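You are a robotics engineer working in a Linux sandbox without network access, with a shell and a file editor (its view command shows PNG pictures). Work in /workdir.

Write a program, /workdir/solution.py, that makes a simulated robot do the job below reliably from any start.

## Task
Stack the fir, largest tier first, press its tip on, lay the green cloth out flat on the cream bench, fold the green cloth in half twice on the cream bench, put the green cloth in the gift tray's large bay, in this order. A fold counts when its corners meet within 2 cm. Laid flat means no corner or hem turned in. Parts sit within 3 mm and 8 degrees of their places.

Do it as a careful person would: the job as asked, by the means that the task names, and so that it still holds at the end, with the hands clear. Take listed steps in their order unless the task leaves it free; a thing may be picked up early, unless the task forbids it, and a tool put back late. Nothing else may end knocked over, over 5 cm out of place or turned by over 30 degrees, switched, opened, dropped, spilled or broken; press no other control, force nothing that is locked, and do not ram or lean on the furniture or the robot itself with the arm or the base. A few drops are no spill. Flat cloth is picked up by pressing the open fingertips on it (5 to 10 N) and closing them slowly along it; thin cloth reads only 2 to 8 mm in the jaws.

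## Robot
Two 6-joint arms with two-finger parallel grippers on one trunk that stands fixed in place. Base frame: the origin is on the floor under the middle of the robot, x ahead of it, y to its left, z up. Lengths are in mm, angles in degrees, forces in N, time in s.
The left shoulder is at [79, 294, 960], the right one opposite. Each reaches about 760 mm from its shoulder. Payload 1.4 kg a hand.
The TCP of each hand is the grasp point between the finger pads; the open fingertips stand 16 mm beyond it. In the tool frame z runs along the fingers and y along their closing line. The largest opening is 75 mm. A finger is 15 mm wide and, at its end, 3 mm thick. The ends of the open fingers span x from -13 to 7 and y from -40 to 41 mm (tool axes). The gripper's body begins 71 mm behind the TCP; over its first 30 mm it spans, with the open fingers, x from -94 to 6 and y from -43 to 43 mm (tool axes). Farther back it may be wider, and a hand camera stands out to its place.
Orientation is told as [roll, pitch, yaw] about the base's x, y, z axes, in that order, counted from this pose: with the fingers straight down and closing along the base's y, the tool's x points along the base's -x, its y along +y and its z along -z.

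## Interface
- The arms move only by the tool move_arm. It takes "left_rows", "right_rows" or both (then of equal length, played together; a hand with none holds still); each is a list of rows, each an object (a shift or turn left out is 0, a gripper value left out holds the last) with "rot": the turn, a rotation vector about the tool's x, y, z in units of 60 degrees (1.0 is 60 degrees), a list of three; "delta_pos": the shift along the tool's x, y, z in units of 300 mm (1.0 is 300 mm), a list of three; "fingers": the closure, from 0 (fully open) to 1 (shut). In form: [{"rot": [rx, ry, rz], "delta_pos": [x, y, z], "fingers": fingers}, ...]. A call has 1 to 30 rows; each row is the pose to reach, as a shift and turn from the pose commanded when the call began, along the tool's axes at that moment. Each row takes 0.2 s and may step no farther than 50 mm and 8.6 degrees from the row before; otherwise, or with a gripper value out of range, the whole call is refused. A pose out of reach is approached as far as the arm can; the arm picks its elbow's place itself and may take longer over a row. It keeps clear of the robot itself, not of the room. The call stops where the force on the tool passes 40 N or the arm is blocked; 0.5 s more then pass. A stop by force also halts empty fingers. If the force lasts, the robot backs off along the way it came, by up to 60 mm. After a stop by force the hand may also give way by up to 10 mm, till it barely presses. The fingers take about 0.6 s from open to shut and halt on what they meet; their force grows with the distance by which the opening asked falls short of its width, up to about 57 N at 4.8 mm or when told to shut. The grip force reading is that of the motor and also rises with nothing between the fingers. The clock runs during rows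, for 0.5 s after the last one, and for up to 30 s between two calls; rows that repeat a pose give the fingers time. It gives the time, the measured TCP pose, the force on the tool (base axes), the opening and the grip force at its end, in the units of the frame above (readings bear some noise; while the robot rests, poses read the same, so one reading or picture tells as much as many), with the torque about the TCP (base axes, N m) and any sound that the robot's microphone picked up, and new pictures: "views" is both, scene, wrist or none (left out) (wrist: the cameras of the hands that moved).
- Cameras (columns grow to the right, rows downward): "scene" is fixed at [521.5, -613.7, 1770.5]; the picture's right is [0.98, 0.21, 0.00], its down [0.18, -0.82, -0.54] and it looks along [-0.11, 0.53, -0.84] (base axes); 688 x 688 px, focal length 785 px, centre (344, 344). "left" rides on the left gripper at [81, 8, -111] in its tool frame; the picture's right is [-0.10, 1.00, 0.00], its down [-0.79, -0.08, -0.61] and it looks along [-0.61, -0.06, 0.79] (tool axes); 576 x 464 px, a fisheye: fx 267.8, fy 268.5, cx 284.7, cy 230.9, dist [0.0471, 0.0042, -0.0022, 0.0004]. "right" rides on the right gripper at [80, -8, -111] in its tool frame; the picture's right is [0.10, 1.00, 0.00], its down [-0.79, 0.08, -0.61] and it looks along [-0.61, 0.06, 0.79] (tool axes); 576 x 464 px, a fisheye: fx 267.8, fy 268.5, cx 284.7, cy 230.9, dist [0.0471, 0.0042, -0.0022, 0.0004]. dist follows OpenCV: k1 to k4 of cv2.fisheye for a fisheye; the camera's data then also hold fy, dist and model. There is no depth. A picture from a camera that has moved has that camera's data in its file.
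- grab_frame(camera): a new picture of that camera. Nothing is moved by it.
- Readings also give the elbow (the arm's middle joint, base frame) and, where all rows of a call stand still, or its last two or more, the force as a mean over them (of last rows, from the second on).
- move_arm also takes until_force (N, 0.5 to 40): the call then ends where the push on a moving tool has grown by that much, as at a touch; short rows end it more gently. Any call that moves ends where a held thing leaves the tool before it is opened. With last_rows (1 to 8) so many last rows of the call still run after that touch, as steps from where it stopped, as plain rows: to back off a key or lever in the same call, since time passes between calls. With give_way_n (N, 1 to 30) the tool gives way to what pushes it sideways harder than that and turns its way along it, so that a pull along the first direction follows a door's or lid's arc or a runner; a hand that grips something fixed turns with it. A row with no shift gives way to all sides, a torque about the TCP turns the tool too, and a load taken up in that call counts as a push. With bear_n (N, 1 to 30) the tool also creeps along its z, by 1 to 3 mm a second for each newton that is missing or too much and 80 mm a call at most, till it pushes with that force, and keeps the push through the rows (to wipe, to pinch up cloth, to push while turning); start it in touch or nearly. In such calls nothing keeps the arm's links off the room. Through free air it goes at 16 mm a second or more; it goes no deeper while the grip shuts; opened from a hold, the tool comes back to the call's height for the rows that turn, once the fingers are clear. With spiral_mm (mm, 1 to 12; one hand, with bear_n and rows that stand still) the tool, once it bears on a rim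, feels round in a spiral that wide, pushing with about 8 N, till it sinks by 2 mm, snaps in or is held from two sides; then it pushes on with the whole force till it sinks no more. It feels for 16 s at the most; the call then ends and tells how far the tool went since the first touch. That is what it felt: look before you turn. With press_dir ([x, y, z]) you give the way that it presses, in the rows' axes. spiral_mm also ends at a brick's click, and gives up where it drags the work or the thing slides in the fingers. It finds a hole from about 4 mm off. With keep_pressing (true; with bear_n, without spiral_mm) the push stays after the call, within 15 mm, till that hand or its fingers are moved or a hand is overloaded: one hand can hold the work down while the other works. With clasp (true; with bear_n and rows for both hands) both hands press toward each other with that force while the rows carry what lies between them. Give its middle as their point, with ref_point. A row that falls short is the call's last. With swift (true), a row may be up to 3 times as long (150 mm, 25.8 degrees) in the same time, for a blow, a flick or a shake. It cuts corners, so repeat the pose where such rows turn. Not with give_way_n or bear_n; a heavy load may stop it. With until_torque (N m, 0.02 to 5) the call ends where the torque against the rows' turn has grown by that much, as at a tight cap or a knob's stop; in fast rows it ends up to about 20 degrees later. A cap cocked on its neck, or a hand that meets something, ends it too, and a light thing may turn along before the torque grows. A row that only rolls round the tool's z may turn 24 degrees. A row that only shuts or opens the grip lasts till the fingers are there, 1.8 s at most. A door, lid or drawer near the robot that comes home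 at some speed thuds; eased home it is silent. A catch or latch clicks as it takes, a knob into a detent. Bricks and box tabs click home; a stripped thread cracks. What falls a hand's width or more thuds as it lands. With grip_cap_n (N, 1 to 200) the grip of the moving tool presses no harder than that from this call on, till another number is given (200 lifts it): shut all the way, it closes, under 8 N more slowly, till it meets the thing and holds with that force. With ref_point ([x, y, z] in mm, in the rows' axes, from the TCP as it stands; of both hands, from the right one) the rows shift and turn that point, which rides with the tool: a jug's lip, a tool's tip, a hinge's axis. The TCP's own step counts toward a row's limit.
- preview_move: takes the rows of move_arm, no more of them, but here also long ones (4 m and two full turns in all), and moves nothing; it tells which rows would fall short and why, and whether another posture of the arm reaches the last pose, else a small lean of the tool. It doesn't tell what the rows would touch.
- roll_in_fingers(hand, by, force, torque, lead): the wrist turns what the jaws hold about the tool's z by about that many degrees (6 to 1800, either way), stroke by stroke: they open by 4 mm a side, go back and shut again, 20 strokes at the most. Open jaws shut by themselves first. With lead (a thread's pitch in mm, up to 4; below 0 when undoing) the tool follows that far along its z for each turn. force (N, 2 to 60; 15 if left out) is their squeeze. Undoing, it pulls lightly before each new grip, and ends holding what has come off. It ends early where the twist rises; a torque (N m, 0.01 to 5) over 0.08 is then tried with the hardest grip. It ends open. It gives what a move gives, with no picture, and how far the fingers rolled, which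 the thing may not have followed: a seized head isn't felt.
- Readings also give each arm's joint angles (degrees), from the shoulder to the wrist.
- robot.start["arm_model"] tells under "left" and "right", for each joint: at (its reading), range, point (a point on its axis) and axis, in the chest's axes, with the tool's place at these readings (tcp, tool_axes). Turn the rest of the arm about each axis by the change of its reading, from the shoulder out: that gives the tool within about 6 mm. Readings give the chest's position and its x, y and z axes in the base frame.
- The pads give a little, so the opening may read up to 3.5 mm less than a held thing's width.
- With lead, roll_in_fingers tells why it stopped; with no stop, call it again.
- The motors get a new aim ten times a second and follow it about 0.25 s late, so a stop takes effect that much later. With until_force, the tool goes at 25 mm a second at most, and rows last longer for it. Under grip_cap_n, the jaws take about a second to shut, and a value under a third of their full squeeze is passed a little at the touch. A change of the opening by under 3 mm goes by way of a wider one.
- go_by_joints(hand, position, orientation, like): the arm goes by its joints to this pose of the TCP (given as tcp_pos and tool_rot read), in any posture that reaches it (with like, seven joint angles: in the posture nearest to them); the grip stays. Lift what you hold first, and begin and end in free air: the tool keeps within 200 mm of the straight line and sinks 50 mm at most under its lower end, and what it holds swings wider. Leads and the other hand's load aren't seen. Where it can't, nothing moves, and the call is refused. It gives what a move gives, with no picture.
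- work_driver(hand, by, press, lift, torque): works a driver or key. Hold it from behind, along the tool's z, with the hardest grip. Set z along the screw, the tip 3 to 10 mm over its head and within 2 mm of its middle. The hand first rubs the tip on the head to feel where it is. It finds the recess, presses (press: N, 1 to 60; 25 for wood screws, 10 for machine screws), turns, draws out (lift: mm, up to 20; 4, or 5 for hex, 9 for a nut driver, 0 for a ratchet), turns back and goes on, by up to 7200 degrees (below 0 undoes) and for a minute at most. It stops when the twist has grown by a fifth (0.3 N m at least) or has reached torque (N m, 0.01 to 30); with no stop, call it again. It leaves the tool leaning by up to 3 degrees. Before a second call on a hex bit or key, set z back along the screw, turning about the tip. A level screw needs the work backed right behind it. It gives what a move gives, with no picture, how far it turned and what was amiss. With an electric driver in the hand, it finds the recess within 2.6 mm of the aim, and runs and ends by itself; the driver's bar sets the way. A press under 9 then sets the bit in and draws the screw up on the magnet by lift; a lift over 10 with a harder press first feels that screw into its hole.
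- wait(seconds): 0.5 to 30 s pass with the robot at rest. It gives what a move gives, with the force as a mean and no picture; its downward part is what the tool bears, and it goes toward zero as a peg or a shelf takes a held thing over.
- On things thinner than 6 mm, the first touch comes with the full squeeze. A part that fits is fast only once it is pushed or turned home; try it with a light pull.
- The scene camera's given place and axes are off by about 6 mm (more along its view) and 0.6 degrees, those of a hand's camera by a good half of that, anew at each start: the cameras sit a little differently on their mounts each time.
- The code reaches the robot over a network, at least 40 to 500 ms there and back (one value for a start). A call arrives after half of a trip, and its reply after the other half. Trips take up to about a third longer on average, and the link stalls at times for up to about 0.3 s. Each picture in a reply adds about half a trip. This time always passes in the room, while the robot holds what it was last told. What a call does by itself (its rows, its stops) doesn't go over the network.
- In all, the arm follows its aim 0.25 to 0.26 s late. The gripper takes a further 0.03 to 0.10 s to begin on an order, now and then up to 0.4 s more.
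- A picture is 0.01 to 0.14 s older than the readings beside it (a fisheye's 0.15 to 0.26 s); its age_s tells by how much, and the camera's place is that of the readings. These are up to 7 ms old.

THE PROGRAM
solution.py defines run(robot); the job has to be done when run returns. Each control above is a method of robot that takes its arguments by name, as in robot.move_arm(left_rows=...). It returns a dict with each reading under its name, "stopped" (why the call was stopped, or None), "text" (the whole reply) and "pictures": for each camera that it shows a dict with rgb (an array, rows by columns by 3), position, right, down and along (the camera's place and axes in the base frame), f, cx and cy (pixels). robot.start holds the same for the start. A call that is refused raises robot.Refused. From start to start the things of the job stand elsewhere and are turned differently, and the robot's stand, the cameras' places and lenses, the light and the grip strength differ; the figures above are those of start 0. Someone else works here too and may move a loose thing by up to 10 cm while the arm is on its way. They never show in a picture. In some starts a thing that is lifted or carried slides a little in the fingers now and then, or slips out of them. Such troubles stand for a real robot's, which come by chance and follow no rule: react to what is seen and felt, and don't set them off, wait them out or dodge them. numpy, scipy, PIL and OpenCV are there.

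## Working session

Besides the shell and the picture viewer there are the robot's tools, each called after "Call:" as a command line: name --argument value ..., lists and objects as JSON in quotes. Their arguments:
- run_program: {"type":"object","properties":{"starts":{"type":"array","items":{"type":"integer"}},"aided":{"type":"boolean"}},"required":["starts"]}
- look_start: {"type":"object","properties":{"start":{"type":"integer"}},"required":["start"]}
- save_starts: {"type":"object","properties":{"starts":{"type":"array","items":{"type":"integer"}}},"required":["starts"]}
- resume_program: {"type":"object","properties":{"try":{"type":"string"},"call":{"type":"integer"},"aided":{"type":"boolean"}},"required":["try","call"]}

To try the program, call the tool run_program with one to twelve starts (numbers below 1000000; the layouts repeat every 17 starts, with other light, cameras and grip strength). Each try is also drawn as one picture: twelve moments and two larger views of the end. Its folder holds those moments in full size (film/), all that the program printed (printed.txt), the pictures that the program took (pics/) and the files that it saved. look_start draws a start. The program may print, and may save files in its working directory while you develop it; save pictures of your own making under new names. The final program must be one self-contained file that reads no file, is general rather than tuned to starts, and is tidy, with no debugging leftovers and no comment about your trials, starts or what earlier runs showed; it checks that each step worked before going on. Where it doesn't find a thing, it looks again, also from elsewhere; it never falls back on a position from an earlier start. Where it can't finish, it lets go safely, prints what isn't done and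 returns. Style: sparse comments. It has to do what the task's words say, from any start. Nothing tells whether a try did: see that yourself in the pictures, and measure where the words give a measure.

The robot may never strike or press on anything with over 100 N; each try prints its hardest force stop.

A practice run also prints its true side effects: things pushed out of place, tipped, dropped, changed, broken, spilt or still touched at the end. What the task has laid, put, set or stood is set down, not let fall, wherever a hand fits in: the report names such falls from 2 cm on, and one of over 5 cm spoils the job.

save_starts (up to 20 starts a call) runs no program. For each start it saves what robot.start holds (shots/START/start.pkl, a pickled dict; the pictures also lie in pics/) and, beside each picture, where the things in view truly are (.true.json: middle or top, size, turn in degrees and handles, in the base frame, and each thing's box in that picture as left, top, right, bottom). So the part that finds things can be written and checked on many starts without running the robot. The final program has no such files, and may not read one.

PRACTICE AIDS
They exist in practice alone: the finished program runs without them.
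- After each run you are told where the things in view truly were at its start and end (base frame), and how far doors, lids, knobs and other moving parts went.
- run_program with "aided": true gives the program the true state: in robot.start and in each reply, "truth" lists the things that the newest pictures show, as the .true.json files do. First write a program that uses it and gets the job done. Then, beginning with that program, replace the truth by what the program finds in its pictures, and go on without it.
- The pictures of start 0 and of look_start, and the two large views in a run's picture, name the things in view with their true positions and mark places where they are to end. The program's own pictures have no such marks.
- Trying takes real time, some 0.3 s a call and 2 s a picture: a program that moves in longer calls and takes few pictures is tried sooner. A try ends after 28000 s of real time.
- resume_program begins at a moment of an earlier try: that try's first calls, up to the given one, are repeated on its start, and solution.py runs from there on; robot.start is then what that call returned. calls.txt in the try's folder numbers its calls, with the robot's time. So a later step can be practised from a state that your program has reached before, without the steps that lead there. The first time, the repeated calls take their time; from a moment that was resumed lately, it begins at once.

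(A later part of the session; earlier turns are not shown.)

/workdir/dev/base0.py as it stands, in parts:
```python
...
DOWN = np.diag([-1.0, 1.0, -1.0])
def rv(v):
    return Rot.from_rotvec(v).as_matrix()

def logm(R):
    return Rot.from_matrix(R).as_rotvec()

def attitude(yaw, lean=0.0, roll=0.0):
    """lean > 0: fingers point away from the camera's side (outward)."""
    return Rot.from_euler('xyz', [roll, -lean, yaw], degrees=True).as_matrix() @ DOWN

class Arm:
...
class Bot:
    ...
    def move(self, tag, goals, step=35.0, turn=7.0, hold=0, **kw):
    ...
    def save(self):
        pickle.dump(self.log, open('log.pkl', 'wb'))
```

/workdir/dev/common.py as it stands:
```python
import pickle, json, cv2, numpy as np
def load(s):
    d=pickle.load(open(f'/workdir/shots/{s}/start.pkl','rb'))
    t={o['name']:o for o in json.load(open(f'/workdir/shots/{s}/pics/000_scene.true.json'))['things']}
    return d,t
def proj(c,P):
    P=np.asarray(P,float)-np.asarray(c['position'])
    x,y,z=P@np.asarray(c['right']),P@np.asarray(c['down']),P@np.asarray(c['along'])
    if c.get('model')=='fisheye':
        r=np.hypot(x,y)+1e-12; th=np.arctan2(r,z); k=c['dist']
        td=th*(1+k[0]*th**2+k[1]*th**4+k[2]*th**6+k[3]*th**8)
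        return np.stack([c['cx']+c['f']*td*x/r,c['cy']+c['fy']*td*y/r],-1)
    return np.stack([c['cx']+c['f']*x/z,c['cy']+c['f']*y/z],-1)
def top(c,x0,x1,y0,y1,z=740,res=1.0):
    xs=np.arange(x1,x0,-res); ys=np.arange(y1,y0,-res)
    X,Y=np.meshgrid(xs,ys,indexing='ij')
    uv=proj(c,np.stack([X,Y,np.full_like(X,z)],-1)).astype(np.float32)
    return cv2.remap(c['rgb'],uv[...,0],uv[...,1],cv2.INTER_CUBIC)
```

```bash
cd /workdir; python3 -c "
import pickle
L=pickle.load(open('runs/002_start0/log.pkl','rb'))
base=set(L[1][2].keys())
print([k for k in base if not k.startswith('left')])
for i,(tag,kw,r,c) in enumerate(L[:8]):
    print(i,r['right_joint angles'],{k:r[k] for k in r if k not in base and k!='arm_model'})
print(L[4][2]['text'][-400:])
"; head -30 runs/002_start0/printed.txt | grep right_joint
```

```text
['truth', 'stopped', 'pictures', 'right_wrist_force', 'time_s', 'right_mean force', 'right_tool_rot', 'right_gripper_force', 'right_joint angles', 'right_ft_torque', 'right_grip_width', 'right_elbow', "right joints allow a turn about the tool's z of", 'text', 'right_tcp_pos', 'chest position', 'chest axes']
0 [-28.9, 4.8, 0.0, 92.1, 82.9, 90.4, -28.8] {}
1 [-28.9, 4.8, 0.0, 92.1, 82.9, 90.4, -28.8] {}
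2 [-28.9, 4.8, 0.0, 92.1, 82.9, 90.4, -28.8] {"left joints allow a turn about the tool's z of": [100.0, -140.0]}
3 [15.5, 23.0, 0.0, 81.1, 75.8, 89.8, 15.3] {}
4 [18.0, 44.5, 0.0, 61.4, 87.8, 85.5, 17.2] {'right hand out of reach, approached as far as the arm can': 'row 3 (row 3: joint 4 at its end (1 is at the shoulder); short by 21.0 mm and 5.0 degrees)'}
5 [18.2, 44.7, 0.0, 61.6, 87.5, 85.5, 17.4] {'right hand out of reach, approached as far as the arm can': 'row 1 (row 1: joint 4 at its end (1 is at the shoulder); short by 22.0 mm and 5.0 degrees)'}
6 [29.3, 32.3, 0.0, 80.3, 69.7, 102.9, -7.8] {}
7 [37.8, 26.7, 0.0, 93.6, 59.5, 115.3, -38.4] {}
 angles: [18.0, 44.5, 0.0, 61.4, 87.8, 85.5, 17.2]
right_elbow: [255.1, -237.0, 1148.0]
right hand out of reach, approached as far as the arm can: row 3 (row 3: joint 4 at its end (1 is at the shoulder); short by 21.0 mm and 5.0 degrees)
right joints allow a turn about the tool's z of: [100.0, -140.0]
chest position: [0.1, 0.1, 959.9]
chest axes: [[1.0, 0.0, 0.0], [0.0, 1.0, 0.0], [0.0, 0.0, 1.0]]
right_joint angles: [-28.9, 4.8, 0.0, 92.1, 82.9, 90.4, -28.8]
dict_keys(['stopped', 'text', 'time_s', 'left_tcp_pos', 'left_tool_rot', 'left_wrist_force', 'left_mean force', 'left_ft_torque', 'left_grip_width', 'left_gripper_force', 'left_joint angles', 'left_elbow', 'right_tcp_pos', 'right_tool_rot', 'right_wrist_force', 'right_mean force', 'right_ft_torque', 'right_grip_width', 'right_gripper_force', 'right_joint angles', 'right_elbow', "right joints allow a turn about the tool's z of", 'chest position', 'chest axes', 'truth', 'pictures'])
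```

```bash
cd /workdir; cat >> dev/base0.py <<'EOF'

BASE = {'left': np.array([60.0, 300.0, 960.0]), 'right': np.array([60.0, -300.0, 960.0])}
LIMITS = np.array([[-148, 148], [-88, 118], [22, 175], [-88, 88], [2, 178], [-118, 118]], float)
def rx(a): return rv([np.radians(a), 0, 0])
def ry(a): return rv([0, np.radians(a), 0])
def rz(a): return rv([0, 0, np.radians(a)])

def joints_for(side, p, R):
    """Joint angles in the right arm's signs, or None."""
    w = np.asarray(p, float) - R @ [44.0, 0, 166.4] - BASE[side]
    q1 = np.degrees(np.arctan2(w[1], w[0]))
    M = rz(-q1) @ R
    pitch = np.degrees(np.arctan2(M[0, 2], M[2, 2])) % 360
    r = np.hypot(w[0], w[1]) - 20 - 74 * np.sin(np.radians(pitch))
    z = w[2] - 74 * np.cos(np.radians(pitch))
    c = (r * r + z * z - 264 ** 2 - 252.2 ** 2) / (2 * 264 * 252.2)
    if abs(c) > 1:
        return None
    e = np.arccos(c)
    q2 = np.degrees(np.arctan2(r, z) - np.arctan2(252.2 * np.sin(e), 264 + 252.2 * c))
    q3 = np.degrees(e) + 13.76
    N = ry(180 - pitch) @ M @ DOWN
    q5 = np.degrees(np.arctan2(-N[1, 2], N[2, 2]))
    q6 = np.degrees(np.arctan2(-N[0, 1], N[0, 0]))
    return np.array([q1, q2, q3, pitch - q2 - q3, 90 - q5, -q6])

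def fk(side, q):
    R = rz(q[0]); p = BASE[side] + R @ [20, 0, 0]
    p = p + R @ ry(q[1]) @ [0, 0, 264] + R @ ry(q[1] + q[2] - 13.76) @ [0, 0, 252.2]
    R = R @ ry(q[1] + q[2] + q[3] - 180)
    p = p + R @ [0, 0, -74]
    R = R @ rx(90 - q[4]) @ rz(-q[5]) @ DOWN
    return p + R @ [44, 0, 166.4], R

def slack(side, p, R):
    q = joints_for(side, p, R)
    return -99.0 if q is None else min((q - LIMITS[:, 0]).min(), (LIMITS[:, 1] - q).min())
EOF
cd dev; python3 -c "
from base0 import *
L=pickle.load(open('../runs/002_start0/log.pkl','rb'))
for i in [0,2,7,9,13]:
  for s in ['left','right']:
    a=Arm(s,L[i][2]); q=joints_for(s,a.p,a.R); p,R=fk(s,q)
    print(s,a.q[[0,1,3,4,5,6]],np.round(q,1),np.round(p-a.p,1))
def rel(p,psi,lam):
    y=psi
    for _ in range(20):
        R=attitude(y,lam); w=p-R@[44,0,166.4]-BASE['right']; y=psi+np.degrees(np.arctan2(w[1],w[0]))
    return R
for z in (755,800,910):
  print('z',z)
  for lam in (-30,-20,-15,0,20,30,40,50):
    out=[]
    for psi in (0,30,45,60,75,90,110):
        ok=[r for r in range(120,760,10) if slack('right',np.array([60+r,-300,z]),rel(np.array([60+r,-300,z]),psi,lam))>1]
        out.append((psi,ok[0],ok[-1]) if ok else (psi,))
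    print(lam,out)
"
python3 -c "
import cv2,numpy as np
a=cv2.imread('../runs/002_start0/pics/016_right.png');b=cv2.imread('../runs/002_start0/pics/011_right.png')
import pickle
s=pickle.load(open('../shots/9/start.pkl','rb'))['pictures']['scene']['rgb'][30:262,140:430,::-1]
s=cv2.resize((255*(s/255.)**0.5).astype(np.uint8),None,fx=2,fy=2,interpolation=cv2.INTER_CUBIC)
cv2.imwrite('a.jpg',np.hstack([a,b,s]))"
```

```text
left [17.4 15.2 90.  74.7 90.4 17.3] [-17.4  15.3  89.9  74.8  89.6 -17.3] [ 0.  0. -0.]
right [-28.9   4.8  92.1  82.9  90.4 -28.8] [-28.9   4.7  92.1  83.   90.4 -28.8] [ 0. -0.  0.]
left [-20.9  14.2  83.7  82.   90.1 -20.7] [20.9 14.3 83.7 82.  89.9 20.7] [ 0. -0.  0.]
right [-28.9   4.8  92.1  82.9  90.4 -28.8] [-28.9   4.8  92.   83.   90.4 -28.8] [ 0.  0. -0.]
left [-20.9  14.2  83.9  81.9  90.  -20.7] [20.9 14.2 83.8 82.  90.  20.7] [0. 0. 0.]
right [ 37.8  26.7  93.6  59.5 115.3 -38.4] [ 37.8  26.7  93.7  59.5 115.3 -38.5] [0. 0. 0.]
left [-20.9  14.2  83.9  81.9  90.  -20.7] [20.9 14.2 83.8 82.  90.  20.7] [0. 0. 0.]
right [ 27.8  23.7  87.6  40.7 100.1   4.8] [ 27.8  23.6  87.7  40.7 100.1   4.8] [0. 0. 0.]
left [-20.9  14.2  83.9  81.9  90.  -20.7] [20.9 14.2 83.8 82.  90.  20.7] [0. 0. 0.]
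right [ 34.1  11.6 111.3  75.5 114.6 -16. ] [ 34.1  11.6 111.2  75.6 114.6 -16. ] [0. 0. 0.]
z 755
-30 [(0, 120, 350), (30, 120, 380), (45, 120, 420), (60, 120, 460), (75, 140, 500), (90, 120, 540), (110, 120, 600)]
-20 [(0, 120, 400), (30, 120, 420), (45, 120, 450), (60, 120, 470), (75, 130, 510), (90, 150, 540), (110, 180, 580)]
-15 [(0, 120, 420), (30, 120, 440), (45, 120, 460), (60, 120, 480), (75, 120, 510), (90, 140, 540), (110, 170, 570)]
0 [(0, 120, 480), (30, 120, 490), (45, 120, 500), (60, 120, 510), (75, 120, 520), (90, 120, 530), (110, 130, 540)]
20 [(0, 150, 570), (30, 140, 560), (45, 140, 560), (60, 130, 550), (75, 120, 540), (90, 120, 530), (110, 120, 510)]
30 [(0, 190, 610), (30, 180, 600), (45, 170, 590), (60, 160, 570), (75, 140, 550), (90, 120, 530), (110, 120, 500)]
40 [(0, 230, 650), (30, 220, 640), (45, 210, 620), (60, 190, 600), (75, 160, 570), (90, 130, 530), (110, 120, 490)]
50 [(0, 270, 690), (30, 260, 670), (45, 240, 650), (60, 220, 620), (75, 190, 580), (90, 150, 540), (110,)]
z 800
-30 [(0, 120, 340), (30, 120, 370), (45, 120, 410), (60, 120, 450), (75, 140, 500), (90, 120, 540), (110, 120, 600)]
-20 [(0, 120, 390), (30, 120, 410), (45, 120, 440), (60, 120, 470), (75, 120, 500), (90, 140, 540), (110, 170, 580)]
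-15 [(0, 120, 410), (30, 120, 430), (45, 120, 450), (60, 120, 480), (75, 120, 510), (90, 120, 530), (110, 150, 570)]
0 [(0, 120, 480), (30, 120, 490), (45, 120, 490), (60, 120, 500), (75, 120, 510), (90, 120, 530), (110, 120, 540)]
20 [(0, 120, 560), (30, 120, 560), (45, 120, 550), (60, 120, 540), (75, 120, 530), (90, 120, 520), (110, 120, 510)]
30 [(0, 160, 610), (30, 150, 600), (45, 140, 580), (60, 120, 570), (75, 120, 550), (90, 120, 530), (110, 120, 490)]
40 [(0, 220, 650), (30, 210, 630), (45, 190, 620), (60, 170, 590), (75, 140, 560), (90, 120, 530), (110, 120, 470)]
50 [(0, 270, 680), (30, 250, 670), (45, 230, 650), (60, 210, 620), (75, 180, 580), (90, 140, 540), (110,)]
z 910
-30 [(0, 120, 240), (30, 120, 290), (45, 120, 340), (60, 120, 400), (75, 120, 470), (90, 120, 520), (110, 120, 580)]
-20 [(0, 120, 310), (30, 120, 340), (45, 120, 380), (60, 120, 420), (75, 120, 470), (90, 120, 510), (110, 120, 550)]
-15 [(0, 120, 350), (30, 120, 370), (45, 120, 400), (60, 120, 430), (75, 120, 470), (90, 120, 500), (110, 120, 540)]
0 [(0, 120, 440), (30, 120, 450), (45, 120, 450), (60, 120, 460), (75, 120, 470), (90, 120, 490), (110, 120, 500)]
20 [(0, 120, 530), (30, 120, 530), (45, 120, 520), (60, 120, 510), (75, 120, 500), (90, 120, 480), (110, 120, 450)]
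30 [(0, 120, 580), (30, 120, 570), (45, 120, 560), (60, 120, 540), (75, 120, 520), (90, 120, 490), (110, 120, 420)]
40 [(0, 120, 620), (30, 120, 610), (45, 120, 590), (60, 120, 570), (75, 120, 540), (90, 120, 500), (110, 120, 400)]
50 [(0, 140, 670), (30, 120, 650), (45, 140, 630), (60, 130, 600), (75, 120, 560), (90, 120, 510), (110,)]
```

View /workdir/dev/a.jpg

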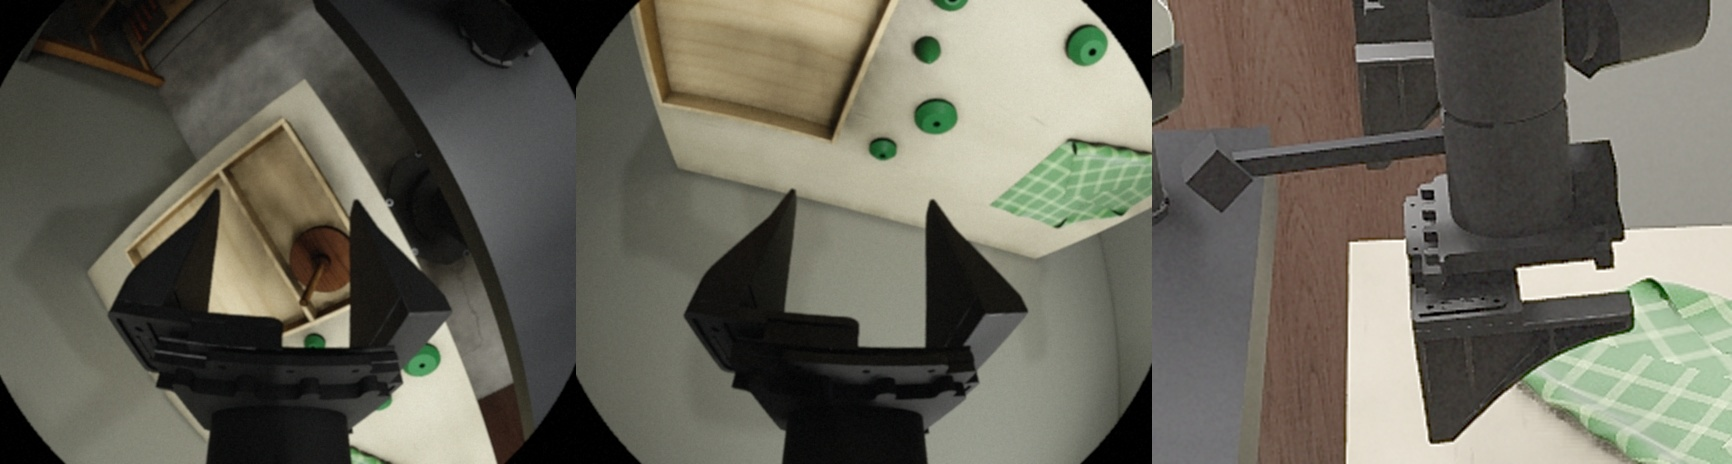

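```bash
cd /workdir; cat >> dev/base0.py <<'EOF'

def rel(side, p, psi, lam):
    y = psi
    for _ in range(25):
        R = attitude(y, lam); w = np.array(p, float) - R @ [44, 0, 166.4] - BASE[side]; y = psi + np.degrees(np.arctan2(w[1], w[0]))
    return R
EOF
cat dev/base0.py > solution.py; cat >> solution.py <<'EOF'

def run(robot):
    b = Bot(robot)
    R, L = b.arms['right'], b.arms['left']
    def go(s, p, psi, lam, g=0, **kw):
        A = rel(s, p, psi, lam); a = b.arms[s]
        w = logm(a.cR.T @ A)
        m = min(slack(s, a.cp + (np.array(p) - a.cp) * t, a.cR @ rv(w * t)) for t in np.linspace(0.05, 1, 20))
        if m < 0.5: print('skip', s, p, psi, lam, m); return
        kw.setdefault('views', 'wrist'); kw.setdefault('hold', 1)
        r = b.move('look', {s: (p, A, g)}, **kw)
        for k in r:
            if 'reach' in k: print(k, r[k]); a.cp, a.cR = a.p.copy(), a.R.copy()
        return r
    try:
        go('left', [330, 440, 1000], 0, 10)
        for p, psi, lam in [([380,-200,980],0,0), ([400,-150,930],60,-18), ([420,-100,860],60,-18), ([420,-100,810],60,-18), ([420,-100,860],60,-18), ([420,-100,860],90,-18),([500,-50,830],90,-18),([500,-50,830],45,0),([550,-50,830],0,25),([600,-50,850],0,40),([450,-100,900],-45,0),([450,-200,860],-80,-18),([450,-200,930],0,0),([380,-200,980],0,0),
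                            ([317,-190,920],0,-18),([317,-190,920],45,-18),([317,-190,920],90,-18),([317,-160,920],90,-18),([317,-190,920],90,-18),([317,-220,920],90,-18),([317,-190,920],90,-18),([347,-190,920],90,-18),([317,-190,920],90,-18),([287,-190,920],90,-18),([317,-190,920],90,-18),([317,-190,960],90,-18),([317,-190,920],90,-18),([440,0,920],0,10)]:
            go('right', p, psi, lam)
        go('right', [425,-10,800], 0, 0, 1, hold=4, views='both')
        go('right', [425,-10,785], 0, 0, 0.5, hold=4)
        go('right', [425,-10,785], 0, 0, 0, hold=4)
        for z in range(780, 731, -4):
            go('right', [425,-10,z], 0, 0, hold=2, views='none')
        go('right', [425,-10,732], 0, 0, views='both')
        go('right', [425,-10,790], 0, 0)
        go('right', [400,-100,950], 0, 10)
        go('right', [330,-440,1000], 0, 10)
        for p, psi, lam in [([380,200,980],0,0),([380,50,950],0,0),([380,50,880],0,0),([380,50,880],-60,-18),([380,50,880],60,0),([450,0,860],0,20),([500,-50,860],0,40),([400,0,830],-90,-18),([400,100,830],0,0),([300,100,830],0,0),([450,300,900],0,0),([450,300,900],60,0),([450,300,900],-60,0),([380,200,980],0,0)]:
            go('left', p, psi, lam)
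        go('left', [330, 440, 1000], 0, 10, views='both')
    finally:
        b.save()
EOF
```

```text
(no output)
```

Call:
run_program --starts '[0]' --aided true

```text
start 0: the program ran to its end; ended at 123 s after 63 calls; force stops 0; side effects: none; picture: runs/003_start0/film.png
truly, at the start (base frame, mm): largest fir tier middle [271.0, 13.0, 748.0], turned 148.0 degrees; large fir tier middle [526.0, -23.0, 748.0], turned -95.0 degrees; middle fir tier middle [359.0, 57.0, 748.0], turned -61.0 degrees; small fir tier middle [607.0, -57.0, 748.0], turned -74.0 degrees; smallest fir tier middle [395.0, -84.0, 748.0], turned -167.0 degrees; fir tip middle [454.0, -74.0, 755.0], turned 111.0 degrees; green cloth middle [484.0, 314.0, 742.0], its own corners [[339.0, 469.0, 741.0], [555.0, 278.0, 742.0], [652.0, 175.0, 741.0], [537.0, 334.0, 741.0]], 65% lying open; cream bench top [507.0, 55.0, 740.0], turned -90.0 degrees; gift tray's large bay top [482.0, -240.0, 745.0], turned -90.0 degrees; fir tree foot middle [317.0, -190.0, 809.0], turned -90.0 degrees; gift tray middle [432.0, -240.0, 755.0], turned -90.0 degrees
truly, at the end (base frame, mm): largest fir tier middle [271.0, 13.0, 748.0], turned 148.0 degrees; large fir tier middle [526.0, -23.0, 748.0], turned -95.0 degrees; middle fir tier middle [359.0, 57.0, 748.0], turned -61.0 degrees; small fir tier middle [607.0, -57.0, 748.0], turned -74.0 degrees; smallest fir tier middle [395.0, -84.0, 748.0], turned -167.0 degrees; fir tip middle [454.0, -74.0, 755.0], turned 111.0 degrees; green cloth middle [484.0, 314.0, 742.0], its own corners [[339.0, 469.0, 741.0], [555.0, 278.0, 742.0], [652.0, 175.0, 741.0], [537.0, 334.0, 741.0]], 65% lying open; cream bench top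 [507.0, 55.0, 740.0], turned -90.0 degrees; gift tray's large bay top [482.0, -240.0, 745.0], turned -90.0 degrees; gift tray middle [432.0, -240.0, 755.0], turned -90.0 degrees; fir tree foot middle [317.0, -190.0, 809.0], turned -90.0 degrees
0 
look right t 69.7 p [425.4 -10.6 756. ] err [ 0.4 -0.6 12. ] [-0.3  0.   0.1] F [-1.8  1.1 15.5] w 74.8 0.2 
look right t 70.9 p [425.  -10.8 755.2] err [ 0.  -0.8 15.2] [-0.6  0.1  0.1] F [-1.5  0.7 20.8] w 74.8 0.0 
look right t 72.1 p [424.7 -10.8 754.4] err [-0.3 -0.8 18.4] [-0.6  0.1  0. ] F [-0.2  1.8 24.8] w 74.8 0.1 
look right t 73.3 p [423.1 -11.8 753. ] err [-1.9 -1.8 21. ] [-0.9  0.5  0.1] F [-0.7  1.5 27.7] w 74.8 0.0 
look right t 74.3 p [423.1 -11.8 753. ] err [-1.9 -1.8 21. ] [-0.9  0.5  0.1] F [-0.1  0.8 28. ] w 74.8 0.1 
look right t 75.6 p [426.4 -11.5 786.3] err [ 1.4 -1.5 -3.7] [-0.3  0.   0. ] F [ 1.   0.7 -0.1] w 75.0 0.0 
look right t 77.6 p [402.2 -99.6 948.1] err [ 2.2  0.4 -1.9] [-0.1  0.  -0.1] F [ 0.6  0.4 -0.3] w 75.0 0.1 
look right t 80.6 p [ 331.2 -440.5  999.6] err [ 1.2 -0.5 -0.4] [ 0.1 -0.2 -0.1] F [-2.   0.6 -1.6] w 75.0 0.1 
look left t 83.1 p [380.8 201.1 980.1] err [0.8 1.1 0.1] [-0.1 -0.4 -0. ] F [-2.3 -0.1 -1.5] w 75.0 0.0 
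look left t 84.9 p [380.1  49.8 949.8] err [ 0.1 -0.2 -0.2] [-0.1 -0.2  0.1] F [-2.5  1.3 -0.8] w 75.0 0.1 
look left t 86.1 p [378.5  50.  881. ] err [-1.5  0.   1. ] [-0.1 -0.1  0.1] F [ 1.7 -1.5  0. ] w 75.0 0.0 
look left t 89.2 p [379.4  50.  879.3] err [-0.6  0.  -0.7] [-0.1  0.2  0.2] F [ 1.9 -1.2 -0.2] w 75.0 0.1 
look left t 94.0 p [379.9  50.6 880.5] err [-0.1  0.6  0.5] [ 0.  -0.1 -0.2] F [-3.1  1.7 -0.3] w 75.0 0.1 
look left t 96.8 p [450.3   1.4 860.6] err [0.3 1.4 0.6] [0.1 0.2 0.5] F [-1.1  2.   0.4] w 75.0 0.0 
look left t 98.3 p [497.7 -49.5 859.3] err [-2.3  0.5 -0.7] [ 0.   0.3 -0. ] F [-0.3  0.7  0.8] w 75.0 0.0 
look left t 102.5 p [4.005e+02 4.000e-01 8.294e+02] err [ 0.5  0.4 -0.6] [-0.1  0.2  0.2] F [-2.2  3.7  0.3] w 75.0 0.1 
look left t 106.8 p [399.8 101.6 830.1] err [-0.2  1.6  0.1] [ 0.2  0.1 -0.1] F [-0.2  0.2  0.3] w 75.0 0.1 
look left t 108.2 p [300.7 100.4 830.3] err [0.7 0.4 0.3] [-0.2  0.1 -0.1] F [ 2.2 -2.4 -0.1] w 75.0 0.0 
look left t 110.7 p [449.5 301.  901.9] err [-0.5  1.   1.9] [ 0.1  0.1 -0.2] F [-1.6  0.2  0.2] w 75.0 0.1 
look left t 113.5 p [449.1 300.  900. ] err [-0.9  0.   0. ] [ 0.1  0.3 -0. ] F [2.8 0.  1.1] w 75.0 0.1 
look left t 118.2 p [449.8 300.9 899.3] err [-0.2  0.9 -0.7] [-0.2  0.   0.1] F [ 1.8 -0.3 -0.2] w 75.0 0.0 
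look left t 120.4 p [381.2 200.4 977.8] err [ 1.2  0.4 -2.2] [ 0.   0.  -0.1] F [-1.8  0.2 -1. ] w 75.0 0.1 
look left t 122.9 p [329.  441.8 998.9] err [-1.   1.8 -1.1] [0.1 0.2 0.1] F [-1.1 -0.9 -0.7] w 75.0 0.1
```

```bash
cd /workdir; sed -n 30,43p runs/003_start0/printed.txt; cat > dev/pnp.py <<'EOF'
from common import *
from base0 import *
from scipy.optimize import least_squares
from scipy.ndimage import map_coordinates, gaussian_filter
np.set_printoptions(precision=2, suppress=True, linewidth=200)
def moved(c,x):
    c=dict(c); R=rv(x[3:]/200)
    c['position']=np.array(c['position'])+x[:3]
    for k in('right','down','along'): c[k]=R@np.array(c[k])
    return c
def rect(cx,cy,sx,sy,z,step=12):
    P=[];T=[]
    cs=np.array([[-1,-1],[1,-1],[1,1],[-1,1]])*[sx/2,sy/2]+[cx,cy]
    for a,b in zip(cs,np.roll(cs,-1,0)):
        L=np.linalg.norm(b-a)
        for t in np.arange(8,L-7,step): P.append([*(a+(b-a)*t/L),z]); T.append([*((b-a)/L),0])
    return np.array(P),np.array(T)
def draw(c,t,scale=2):
    im=cv2.resize(c['rgb'][...,::-1],None,fx=scale,fy=scale,interpolation=cv2.INTER_CUBIC)
    b=t['cream bench']['top']; g=t['gift tray']['centre']; f=t['fir tree foot']['centre']
    P=[rect(b[0],b[1],570,890,740)[0],rect(g[0],g[1],336,236,770)[0],rect(g[0]+50,g[1],224,224,770)[0],[[f[0],f[1],873]]]
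    for k,o in t.items():
        if 'tier' in k: P.append([[*o['centre'][:2],757]])
    for q in proj(c,np.vstack(P)): cv2.circle(im,tuple(np.int32((q+0.5)*scale-0.5+0.5)),1,(0,0,255),-1)
    return im
EOF
cd dev; python3 -c "
from pnp import *
L=pickle.load(open('../runs/003_start0/log.pkl','rb')); d,t=load(0)
cv2.imwrite('a.jpg',np.vstack([np.hstack([draw(L[i][2]['pictures'][s],t,1) for i,s in row]) for row in [[(2,'right'),(5,'right'),(18,'right')],[(30,'right'),(46,'right'),(50,'left')]]]))
"
```

```text
look right t 54.2 p [423.5 -11.7 800.1] err [-1.5 -1.7  0.1] [0.  0.1 0.1] F [1.8 2.4 0.1] w 0.0 42.2 
look right t 55.9 p [424.8 -10.8 787.2] err [-0.2 -0.8  2.2] [0.1 0.1 0.1] F [-0.5 -0.7  1.3] w 38.1 0.0 
look right t 57.7 p [424.8 -10.7 786.6] err [-0.2 -0.7  1.6] [0.1 0.1 0.1] F [0.  0.3 1. ] w 75.0 0.1 
look right t 59.0 p [424.6 -10.9 782.4] err [-0.4 -0.9  2.4] [0.1 0.1 0.1] F [-0.3  0.   1.2] w 75.0 0.0 
look right t 60.2 p [424.2 -10.7 776.7] err [-0.8 -0.7  0.7] [0.1 0.1 0.1] F [-0.8 -0.1  0.9] w 75.0 0.1 
look right t 61.4 p [424.9 -10.2 772.6] err [-0.1 -0.2  0.6] [0.1 0.1 0.1] F [-2.2 -1.6 -0.7] w 75.0 0.0 
look right t 62.6 p [424.9 -10.  769.2] err [-0.1  0.   1.2] [0.1 0.1 0.1] F [-0.8  0.7  0.4] w 75.0 0.0 
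look right t 63.8 p [424.9 -10.1 765.2] err [-0.1 -0.1  1.2] [0.1 0.1 0.1] F [ 0.  -0.6  0.4] w 75.0 0.1 
look right t 65.0 p [425.4  -9.8 761.2] err [0.4 0.2 1.2] [0.  0.1 0.1] F [ 1.3 -0.3 -0.1] w 75.0 0.0 
look right t 66.2 p [425.3 -10.1 758.6] err [ 0.3 -0.1  2.6] [ 0.1 -0.   0. ] F [3.3 3.8 4.4] w 74.8 0.0 
look right t 67.3 p [425.3 -10.1 758.1] err [ 0.3 -0.1  6.1] [0. 0. 0.] F [1.8 2.  8.9] w 74.8 0.0 
look right t 68.5 p [425.3 -10.5 757.1] err [ 0.3 -0.5  9.1] [-0.1  0.   0.1] F [ 1.5  3.  12.3] w 74.8 0.0 
look right t 69.7 p [425.4 -10.6 756. ] err [ 0.4 -0.6 12. ] [-0.3  0.   0.1] F [-1.8  1.1 15.5] w 74.8 0.2 
look right t 70.9 p [425.  -10.8 755.2] err [ 0.  -0.8 15.2] [-0.6  0.1  0.1] F [-1.5  0.7 20.8] w 74.8 0.0 
```

View /workdir/dev/a.jpg

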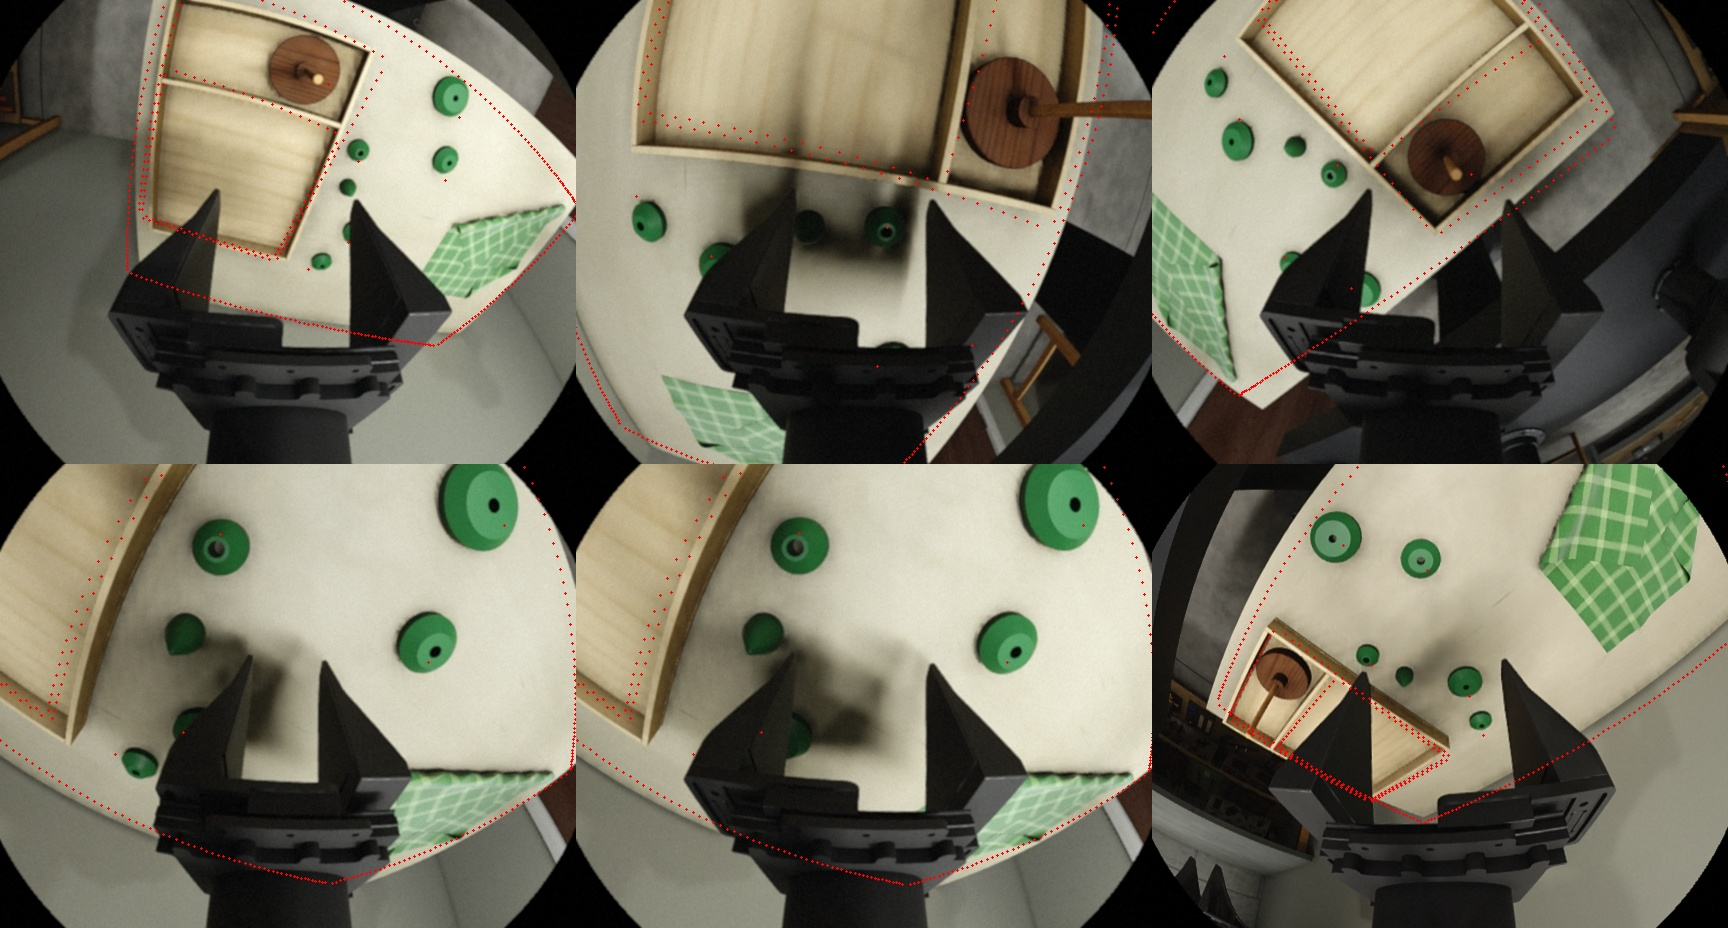

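```bash
cd /workdir/dev; cat >> pnp.py <<'EOF'
def green(rgb):
    f=cv2.GaussianBlur(rgb.astype(np.float32),(0,0),0.8)
    return (f[...,1]-f[...,0])/(f[...,1]+f[...,0]+20)
def hand_mask(c):
    m=np.zeros(c['rgb'].shape[:2],np.uint8)
    if c.get('model')!='fisheye': return m>0
    cv2.fillPoly(m,[np.array([[100,320],[205,180],[365,180],[475,320],[420,420],[375,464],[195,464],[150,410]])],1)
    yy,xx=np.indices(m.shape); m[np.hypot(xx-c['cx'],yy-c['cy'])>288]=1
    m[:3]=m[-3:]=1; m[:,:3]=m[:,-3:]=1
    return m>0
ANG=np.linspace(0,2*np.pi,64,endpoint=False)
def rings(prof): return np.vstack([np.stack([r*np.cos(ANG),r*np.sin(ANG),0*ANG+z],1) for r,z in prof])
def search(img,uv,n,w,kind,mask,thr):
    s=np.arange(-w-2,w+2.01,0.5); Q=uv[:,None]+s[None,:,None]*n[:,None]
    pr=map_coordinates(img,[Q[...,1],Q[...,0]],order=1,mode='nearest')
    bad=map_coordinates(mask.astype(np.uint8),[Q[...,1],Q[...,0]],order=0,cval=1).any(1)
    if kind=='edge': g=np.zeros_like(pr); g[:,2:-2]=pr[:,4:]-pr[:,:-4]
    k=g[:,4:-4].argmax(1)+4; i=np.arange(len(k))
    a,b,c=g[i,k-1],g[i,k],g[i,k+1]
    off=s[k]+0.5*0.5*(a-c)/np.minimum(a-2*b+c,-1e-6)
    ok=~bad&(b>thr)&(b>=a)&(b>=c)
    return uv+off[:,None]*n,ok
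def measure(c,t,w,h0=6,dr=9):
    img=cv2.GaussianBlur(c['rgb'][...,0].astype(np.float32),(0,0),0.7); mask=hand_mask(c)
    out=[]
    b=t['cream bench']['top']
    P,T=rect(b[0],b[1],570,890,740,15); uv=proj(c,P); d=proj(c,P+T)-uv; d/=np.linalg.norm(d,axis=1)[:,None]
    n=np.stack([d[:,1],-d[:,0]],1); q,ok=search(img,uv,n,w,'edge',mask,15); out.append((P[ok],q[ok],n[ok],np.full(ok.sum(),-1)))
    for j,(k,o) in enumerate(t.items()):
        if 'tier' in k or 'foot' in k:
            R=o['size'][0]/2; M=rings([(R,0),(R,h0),(R-dr,17)] if 'tier' in k else [(42,5),(42,19)])+[*o['centre'][:2],740]; uv=proj(c,M)
            n=np.stack([np.cos(ANG[::4]),np.sin(ANG[::4])],1); i=(uv@n.T).argmax(0)
            q,ok=search(img,uv[i],n,w,'edge',mask,15); out.append((M[i][ok],q[ok],n[ok],np.full(ok.sum(),j)))
    return [np.concatenate(a) for a in zip(*out)]
def coarse(c,t):
    n,lab,st,ce=cv2.connectedComponentsWithStats((green(c['rgb'])>0.25).astype(np.uint8))
    ce=ce[1:][(st[1:,4]>60)&(st[1:,4]<12000)]
    P=np.array([o['centre'] for k,o in t.items() if 'tier' in k or 'tip' in k]); m=hand_mask(c)
    x=np.zeros(6)
    for lim in (30,15,8):
        uv=proj(moved(c,x),P); D=np.linalg.norm(uv[:,None]-ce[None],axis=2); j=D.argmin(1)
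        ok=(D.min(1)<lim)&~m[np.int32(ce[j,1]),np.int32(ce[j,0])]
        x=least_squares(lambda x:np.r_[(proj(moved(c,x),P[ok])-ce[j[ok]]).ravel(),x[:3]/3,x[3:]/8],x,loss='soft_l1').x
    return x
def fit(c,t):
    x=coarse(c,t)
    for w in (8,5,3,2):
        P,q,n,_=measure(moved(c,x),t,w)
        s=least_squares(lambda x:np.r_[((proj(moved(c,x),P)-q)*n).sum(1),x/100],x,loss='cauchy',f_scale=w/5); x=s.x
    return x,len(P),np.median(np.abs(s.fun))
EOF
cat > an1.py <<'EOF'
from pnp import *
L=pickle.load(open('../runs/003_start0/log.pkl','rb')); d,t=load(0)
out=[]
for i,(tag,kw,r,cm) in enumerate(L):
    for s,c in r['pictures'].items():
        x,n,e=fit(c,t)
        if s=='scene': print(i,s,x[:3],np.degrees(x[3:]/200),n,round(e,2)); continue
        a=Arm(s,r); D=rv(x[3:]/200); tip=a.p+a.R@[0,0,16]
        dt=D@(tip-c['position'])+c['position']+x[:3]-tip
        q=joints_for(s,a.p,a.R)
        print(i,s[0],np.int32(q),'tip',np.round(dt,1),'rot_tool',np.round(a.R.T@np.degrees(x[3:]/200),1),n,round(e,2))
        out.append((i,s,q,x,n,e,a.f))
pickle.dump(out,open('fits3.pkl','wb'))
EOF
python3 an1.py
```

```text
0 scene [ -8.61   5.34 -18.25] [ 0.4  -0.59 -0.46] 258 0.24
0 r [-28   4  92  82  90 -28] tip [ 8.2  8.2 -4.7] rot_tool [-2.5 -0.3  6.4] 159 0.25
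0 l [-17  15  89  74  89 -17] tip [ 4.4 -5.1 -4.9] rot_tool [-2.2 -3.5  1.3] 120 0.28
1 l [27  7 91 71 89  0] tip [ 2.8  1.3 -0. ] rot_tool [-1.9 -1.6  0.5] 45 0.04
2 r [17 24 75 80 89  0] tip [ 1.8  0.5 -3.9] rot_tool [-1.3  0.4  6.5] 140 0.39
3 r [ 36  34  75  78 105 -58] tip [-2.5 -4.3 -5.3] rot_tool [-1.5 -0.4  6.3] 102 0.11
4 r [ 40  48  68  72 105 -58] tip [ -0.2 -11.6   1.1] rot_tool [-0.1  5.5  1.8] 40 0.19
5 r [ 40  52  72  64 105 -58] tip [-2.8 -6.  -3.7] rot_tool [-1.2  0.   6.3] 46 0.18
6 r [ 40  48  67  72 105 -58] tip [ -1.3 -11.6   0.1] rot_tool [-0.   5.2  2.1] 38 0.13
7 r [ 42  34  92  53 107 -89] tip [-9.6 -7.5  1.4] rot_tool [-2.3 -0.2  7.2] 67 0.35
8 r [ 40  60  53  66 108 -89] tip [ -3.8 -13.8  -4.3] rot_tool [-2.   2.2  0.3] 33 0.1
9 r [27 56 56 42 90  0] tip [-3.9 -8.8 -5.2] rot_tool [-3.2 -2.7  7.1] 37 0.35
10 r [24 52 65 22 90  0] tip [-1.6 -5.3 -6. ] rot_tool [-1.   1.9  5.9] 74 0.11
11 r [23 48 55 76 90 44] tip [ 4.4 -4.6 -0.5] rot_tool [-0.   1.7  6.2] 82 0.18
12 r [ 1 36 88 57 72 79] tip [ 5.5 -7.3 -0.4] rot_tool [0.4 1.4 6.6] 99 0.19
13 r [14 42 58 79 89  0] tip [ 2.1 -1.2 -1.9] rot_tool [-1.5  1.2  6.5] 105 0.22
14 r [17 24 74 80 89  0] tip [ 2.5 -0.4 -3.8] rot_tool [-1.4  0.8  6.7] 142 0.35
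15 r [23 29 86 81 89  0] tip [ 1.8 -6.8  0.4] rot_tool [-1.5 -2.5  4.6] 70 0.14
16 r [ 36  20  99  72 102 -43] tip [ 2.4 -0.9 -2.6] rot_tool [-2.   0.   6.4] 94 0.11
17 r [ 42   1 122  56 107 -89] tip [-4.9 -7.9 -7.8] rot_tool [-1.3 -0.8  6.3] 100 0.26
18 r [ 47   4 118  56 107 -89] tip [-5.1 -8.4 -7.1] rot_tool [-1.  -0.6  6. ] 113 0.31
19 r [ 42   1 121  56 108 -90] tip [-5.  -7.7 -7.1] rot_tool [-0.9 -0.7  6.1] 102 0.3
20 r [ 37   0 124  56 108 -89] tip [-4.6 -6.1 -7. ] rot_tool [-1.  -0.9  6.1] 95 0.22
21 r [ 42   1 121  56 107 -89] tip [-5.  -7.7 -6.9] rot_tool [-0.9 -0.7  6.1] 100 0.24
22 r [ 38   7 115  56 108 -90] tip [-4.  -6.3 -6. ] rot_tool [-1.2 -1.   6. ] 86 0.14
23 r [ 42   1 121  56 107 -89] tip [-5.1 -7.8 -7. ] rot_tool [-1.  -0.7  6.1] 103 0.29
24 r [ 47  -5 128  56 108 -90] tip [-5.3 -7.4 -6. ] rot_tool [-1.2 -0.6  6.2] 112 0.26
25 r [ 42   1 122  56 108 -90] tip [-6.2 -7.8 -7.5] rot_tool [-0.8 -0.7  6. ] 98 0.26
26 r [ 42  -1 115  65 108 -90] tip [-4.9 -7.8 -7.4] rot_tool [-1.1 -0.8  6.2] 101 0.22
27 r [ 42   1 122  56 107 -89] tip [-5.5 -7.  -7.2] rot_tool [-0.9 -0.7  6. ] 99 0.27
28 r [38 57 32 80 90  0] tip [-1.2 -4.3 -3.8] rot_tool [-0.6  1.1  6.3] 126 0.2
29 scene [ -3.54   4.68 -18.42] [ 0.44 -0.32 -0.45] 258 0.2
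29 r [38 64 46 68 89  0] tip [ 0.1 -6.1 -1.3] rot_tool [-0.8  1.4  6.5] 71 0.16
30 r [38 65 47 66 89  0] tip [ 0.3 -5.9 -0.7] rot_tool [-0.8  1.4  6.4] 70 0.2
31 r [38 65 47 66 89  0] tip [ 0.4 -6.  -1. ] rot_tool [-0.7  1.4  6.4] 70 0.15
45 scene [ -3.6    4.76 -18.35] [ 0.44 -0.32 -0.45] 254 0.19
45 r [38 69 48 63 90  0] tip [ 2.6 -4.1  5.3] rot_tool [-0.7  0.7  6.3] 68 0.13
46 r [38 66 46 67 90  0] tip [ 0.6 -5.9 -1.5] rot_tool [-0.7  1.4  6.4] 69 0.13
47 r [30 28 75 66 90  0] tip [-1.1 -2.2 -4.2] rot_tool [-0.8  0.8  6.4] 139 0.22
48 r [-27   7  90  71  89   0] tip [ 0.  0. -0.] rot_tool [-0.  0. -0.] 2 0.0
49 l [-17  23  75  80  90   0] tip [ 4.2 -8.8 -6.1] rot_tool [-3.5 -1.8  0.9] 135 0.2
50 l [-38  42  52  84  89   0] tip [ -0.   -8.5 -11.3] rot_tool [-3.7 -2.6  0.9] 92 0.15
51 l [-38  42  68  68  89   0] tip [ 1.2 -0.5 -5. ] rot_tool [-2.  -4.7 -0.2] 79 0.24
52 l [-49  45  68  74  74  58] tip [ 6.5 -2.9 -2.8] rot_tool [-3.6 -1.3  0. ] 57 0.14
53 l [-32  36  78  64  89 -59] tip [-0.7 -3.6 -5.7] rot_tool [ 0.3 -3.4  1.5] 88 0.1
54 l [-37  44  70  45  89   0] tip [ 2.4 -0.3 -0.8] rot_tool [-1.5 -3.3  1. ] 63 0.33
55 l [-38  43  79  17  90   0] tip [ 1.6 -0.4  3.3] rot_tool [-1.4 -2.4  0.7] 79 0.29
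56 l [-53  46  79  54  72  89] tip [ 2.7 -5.   1.8] rot_tool [-3.5  1.3 -0.4] 67 0.23
57 l [-30  43  79  57  89   0] tip [ 2.5 -2.5 -3. ] rot_tool [-2.2 -3.   1.4] 73 0.27
58 l [-39  26 107  46  90   0] tip [  2.1 -28.3 -29.3] rot_tool [-5.1 -4.2  0.9] 56 0.05
59 l [ 0 38 71 70 89  0] tip [ 0.8  0.3 -2.8] rot_tool [-2.1 -2.   0.7] 91 0.09
60 l [  5  32  80  66  89 -60] tip [-0.2 -0.  -5.6] rot_tool [ 0.9 -2.8  1.1] 42 0.05
61 l [-5 32 81 66 90 60] tip [-15.3 -21.6  -9.5] rot_tool [-5.6 -0.1  0.6] 61 0.06
62 l [-17  24  75  80  90   0] tip [ 4.4 -7.5 -6.1] rot_tool [-3.4 -1.8  0.7] 136 0.24
63 scene [ -3.68   4.21 -19.2 ] [ 0.48 -0.34 -0.44] 257 0.2
63 l [27  7 91 71 89  0] tip [ 2.7  2.1 -0. ] rot_tool [-2.  -1.5  0.5] 45 0.04
```

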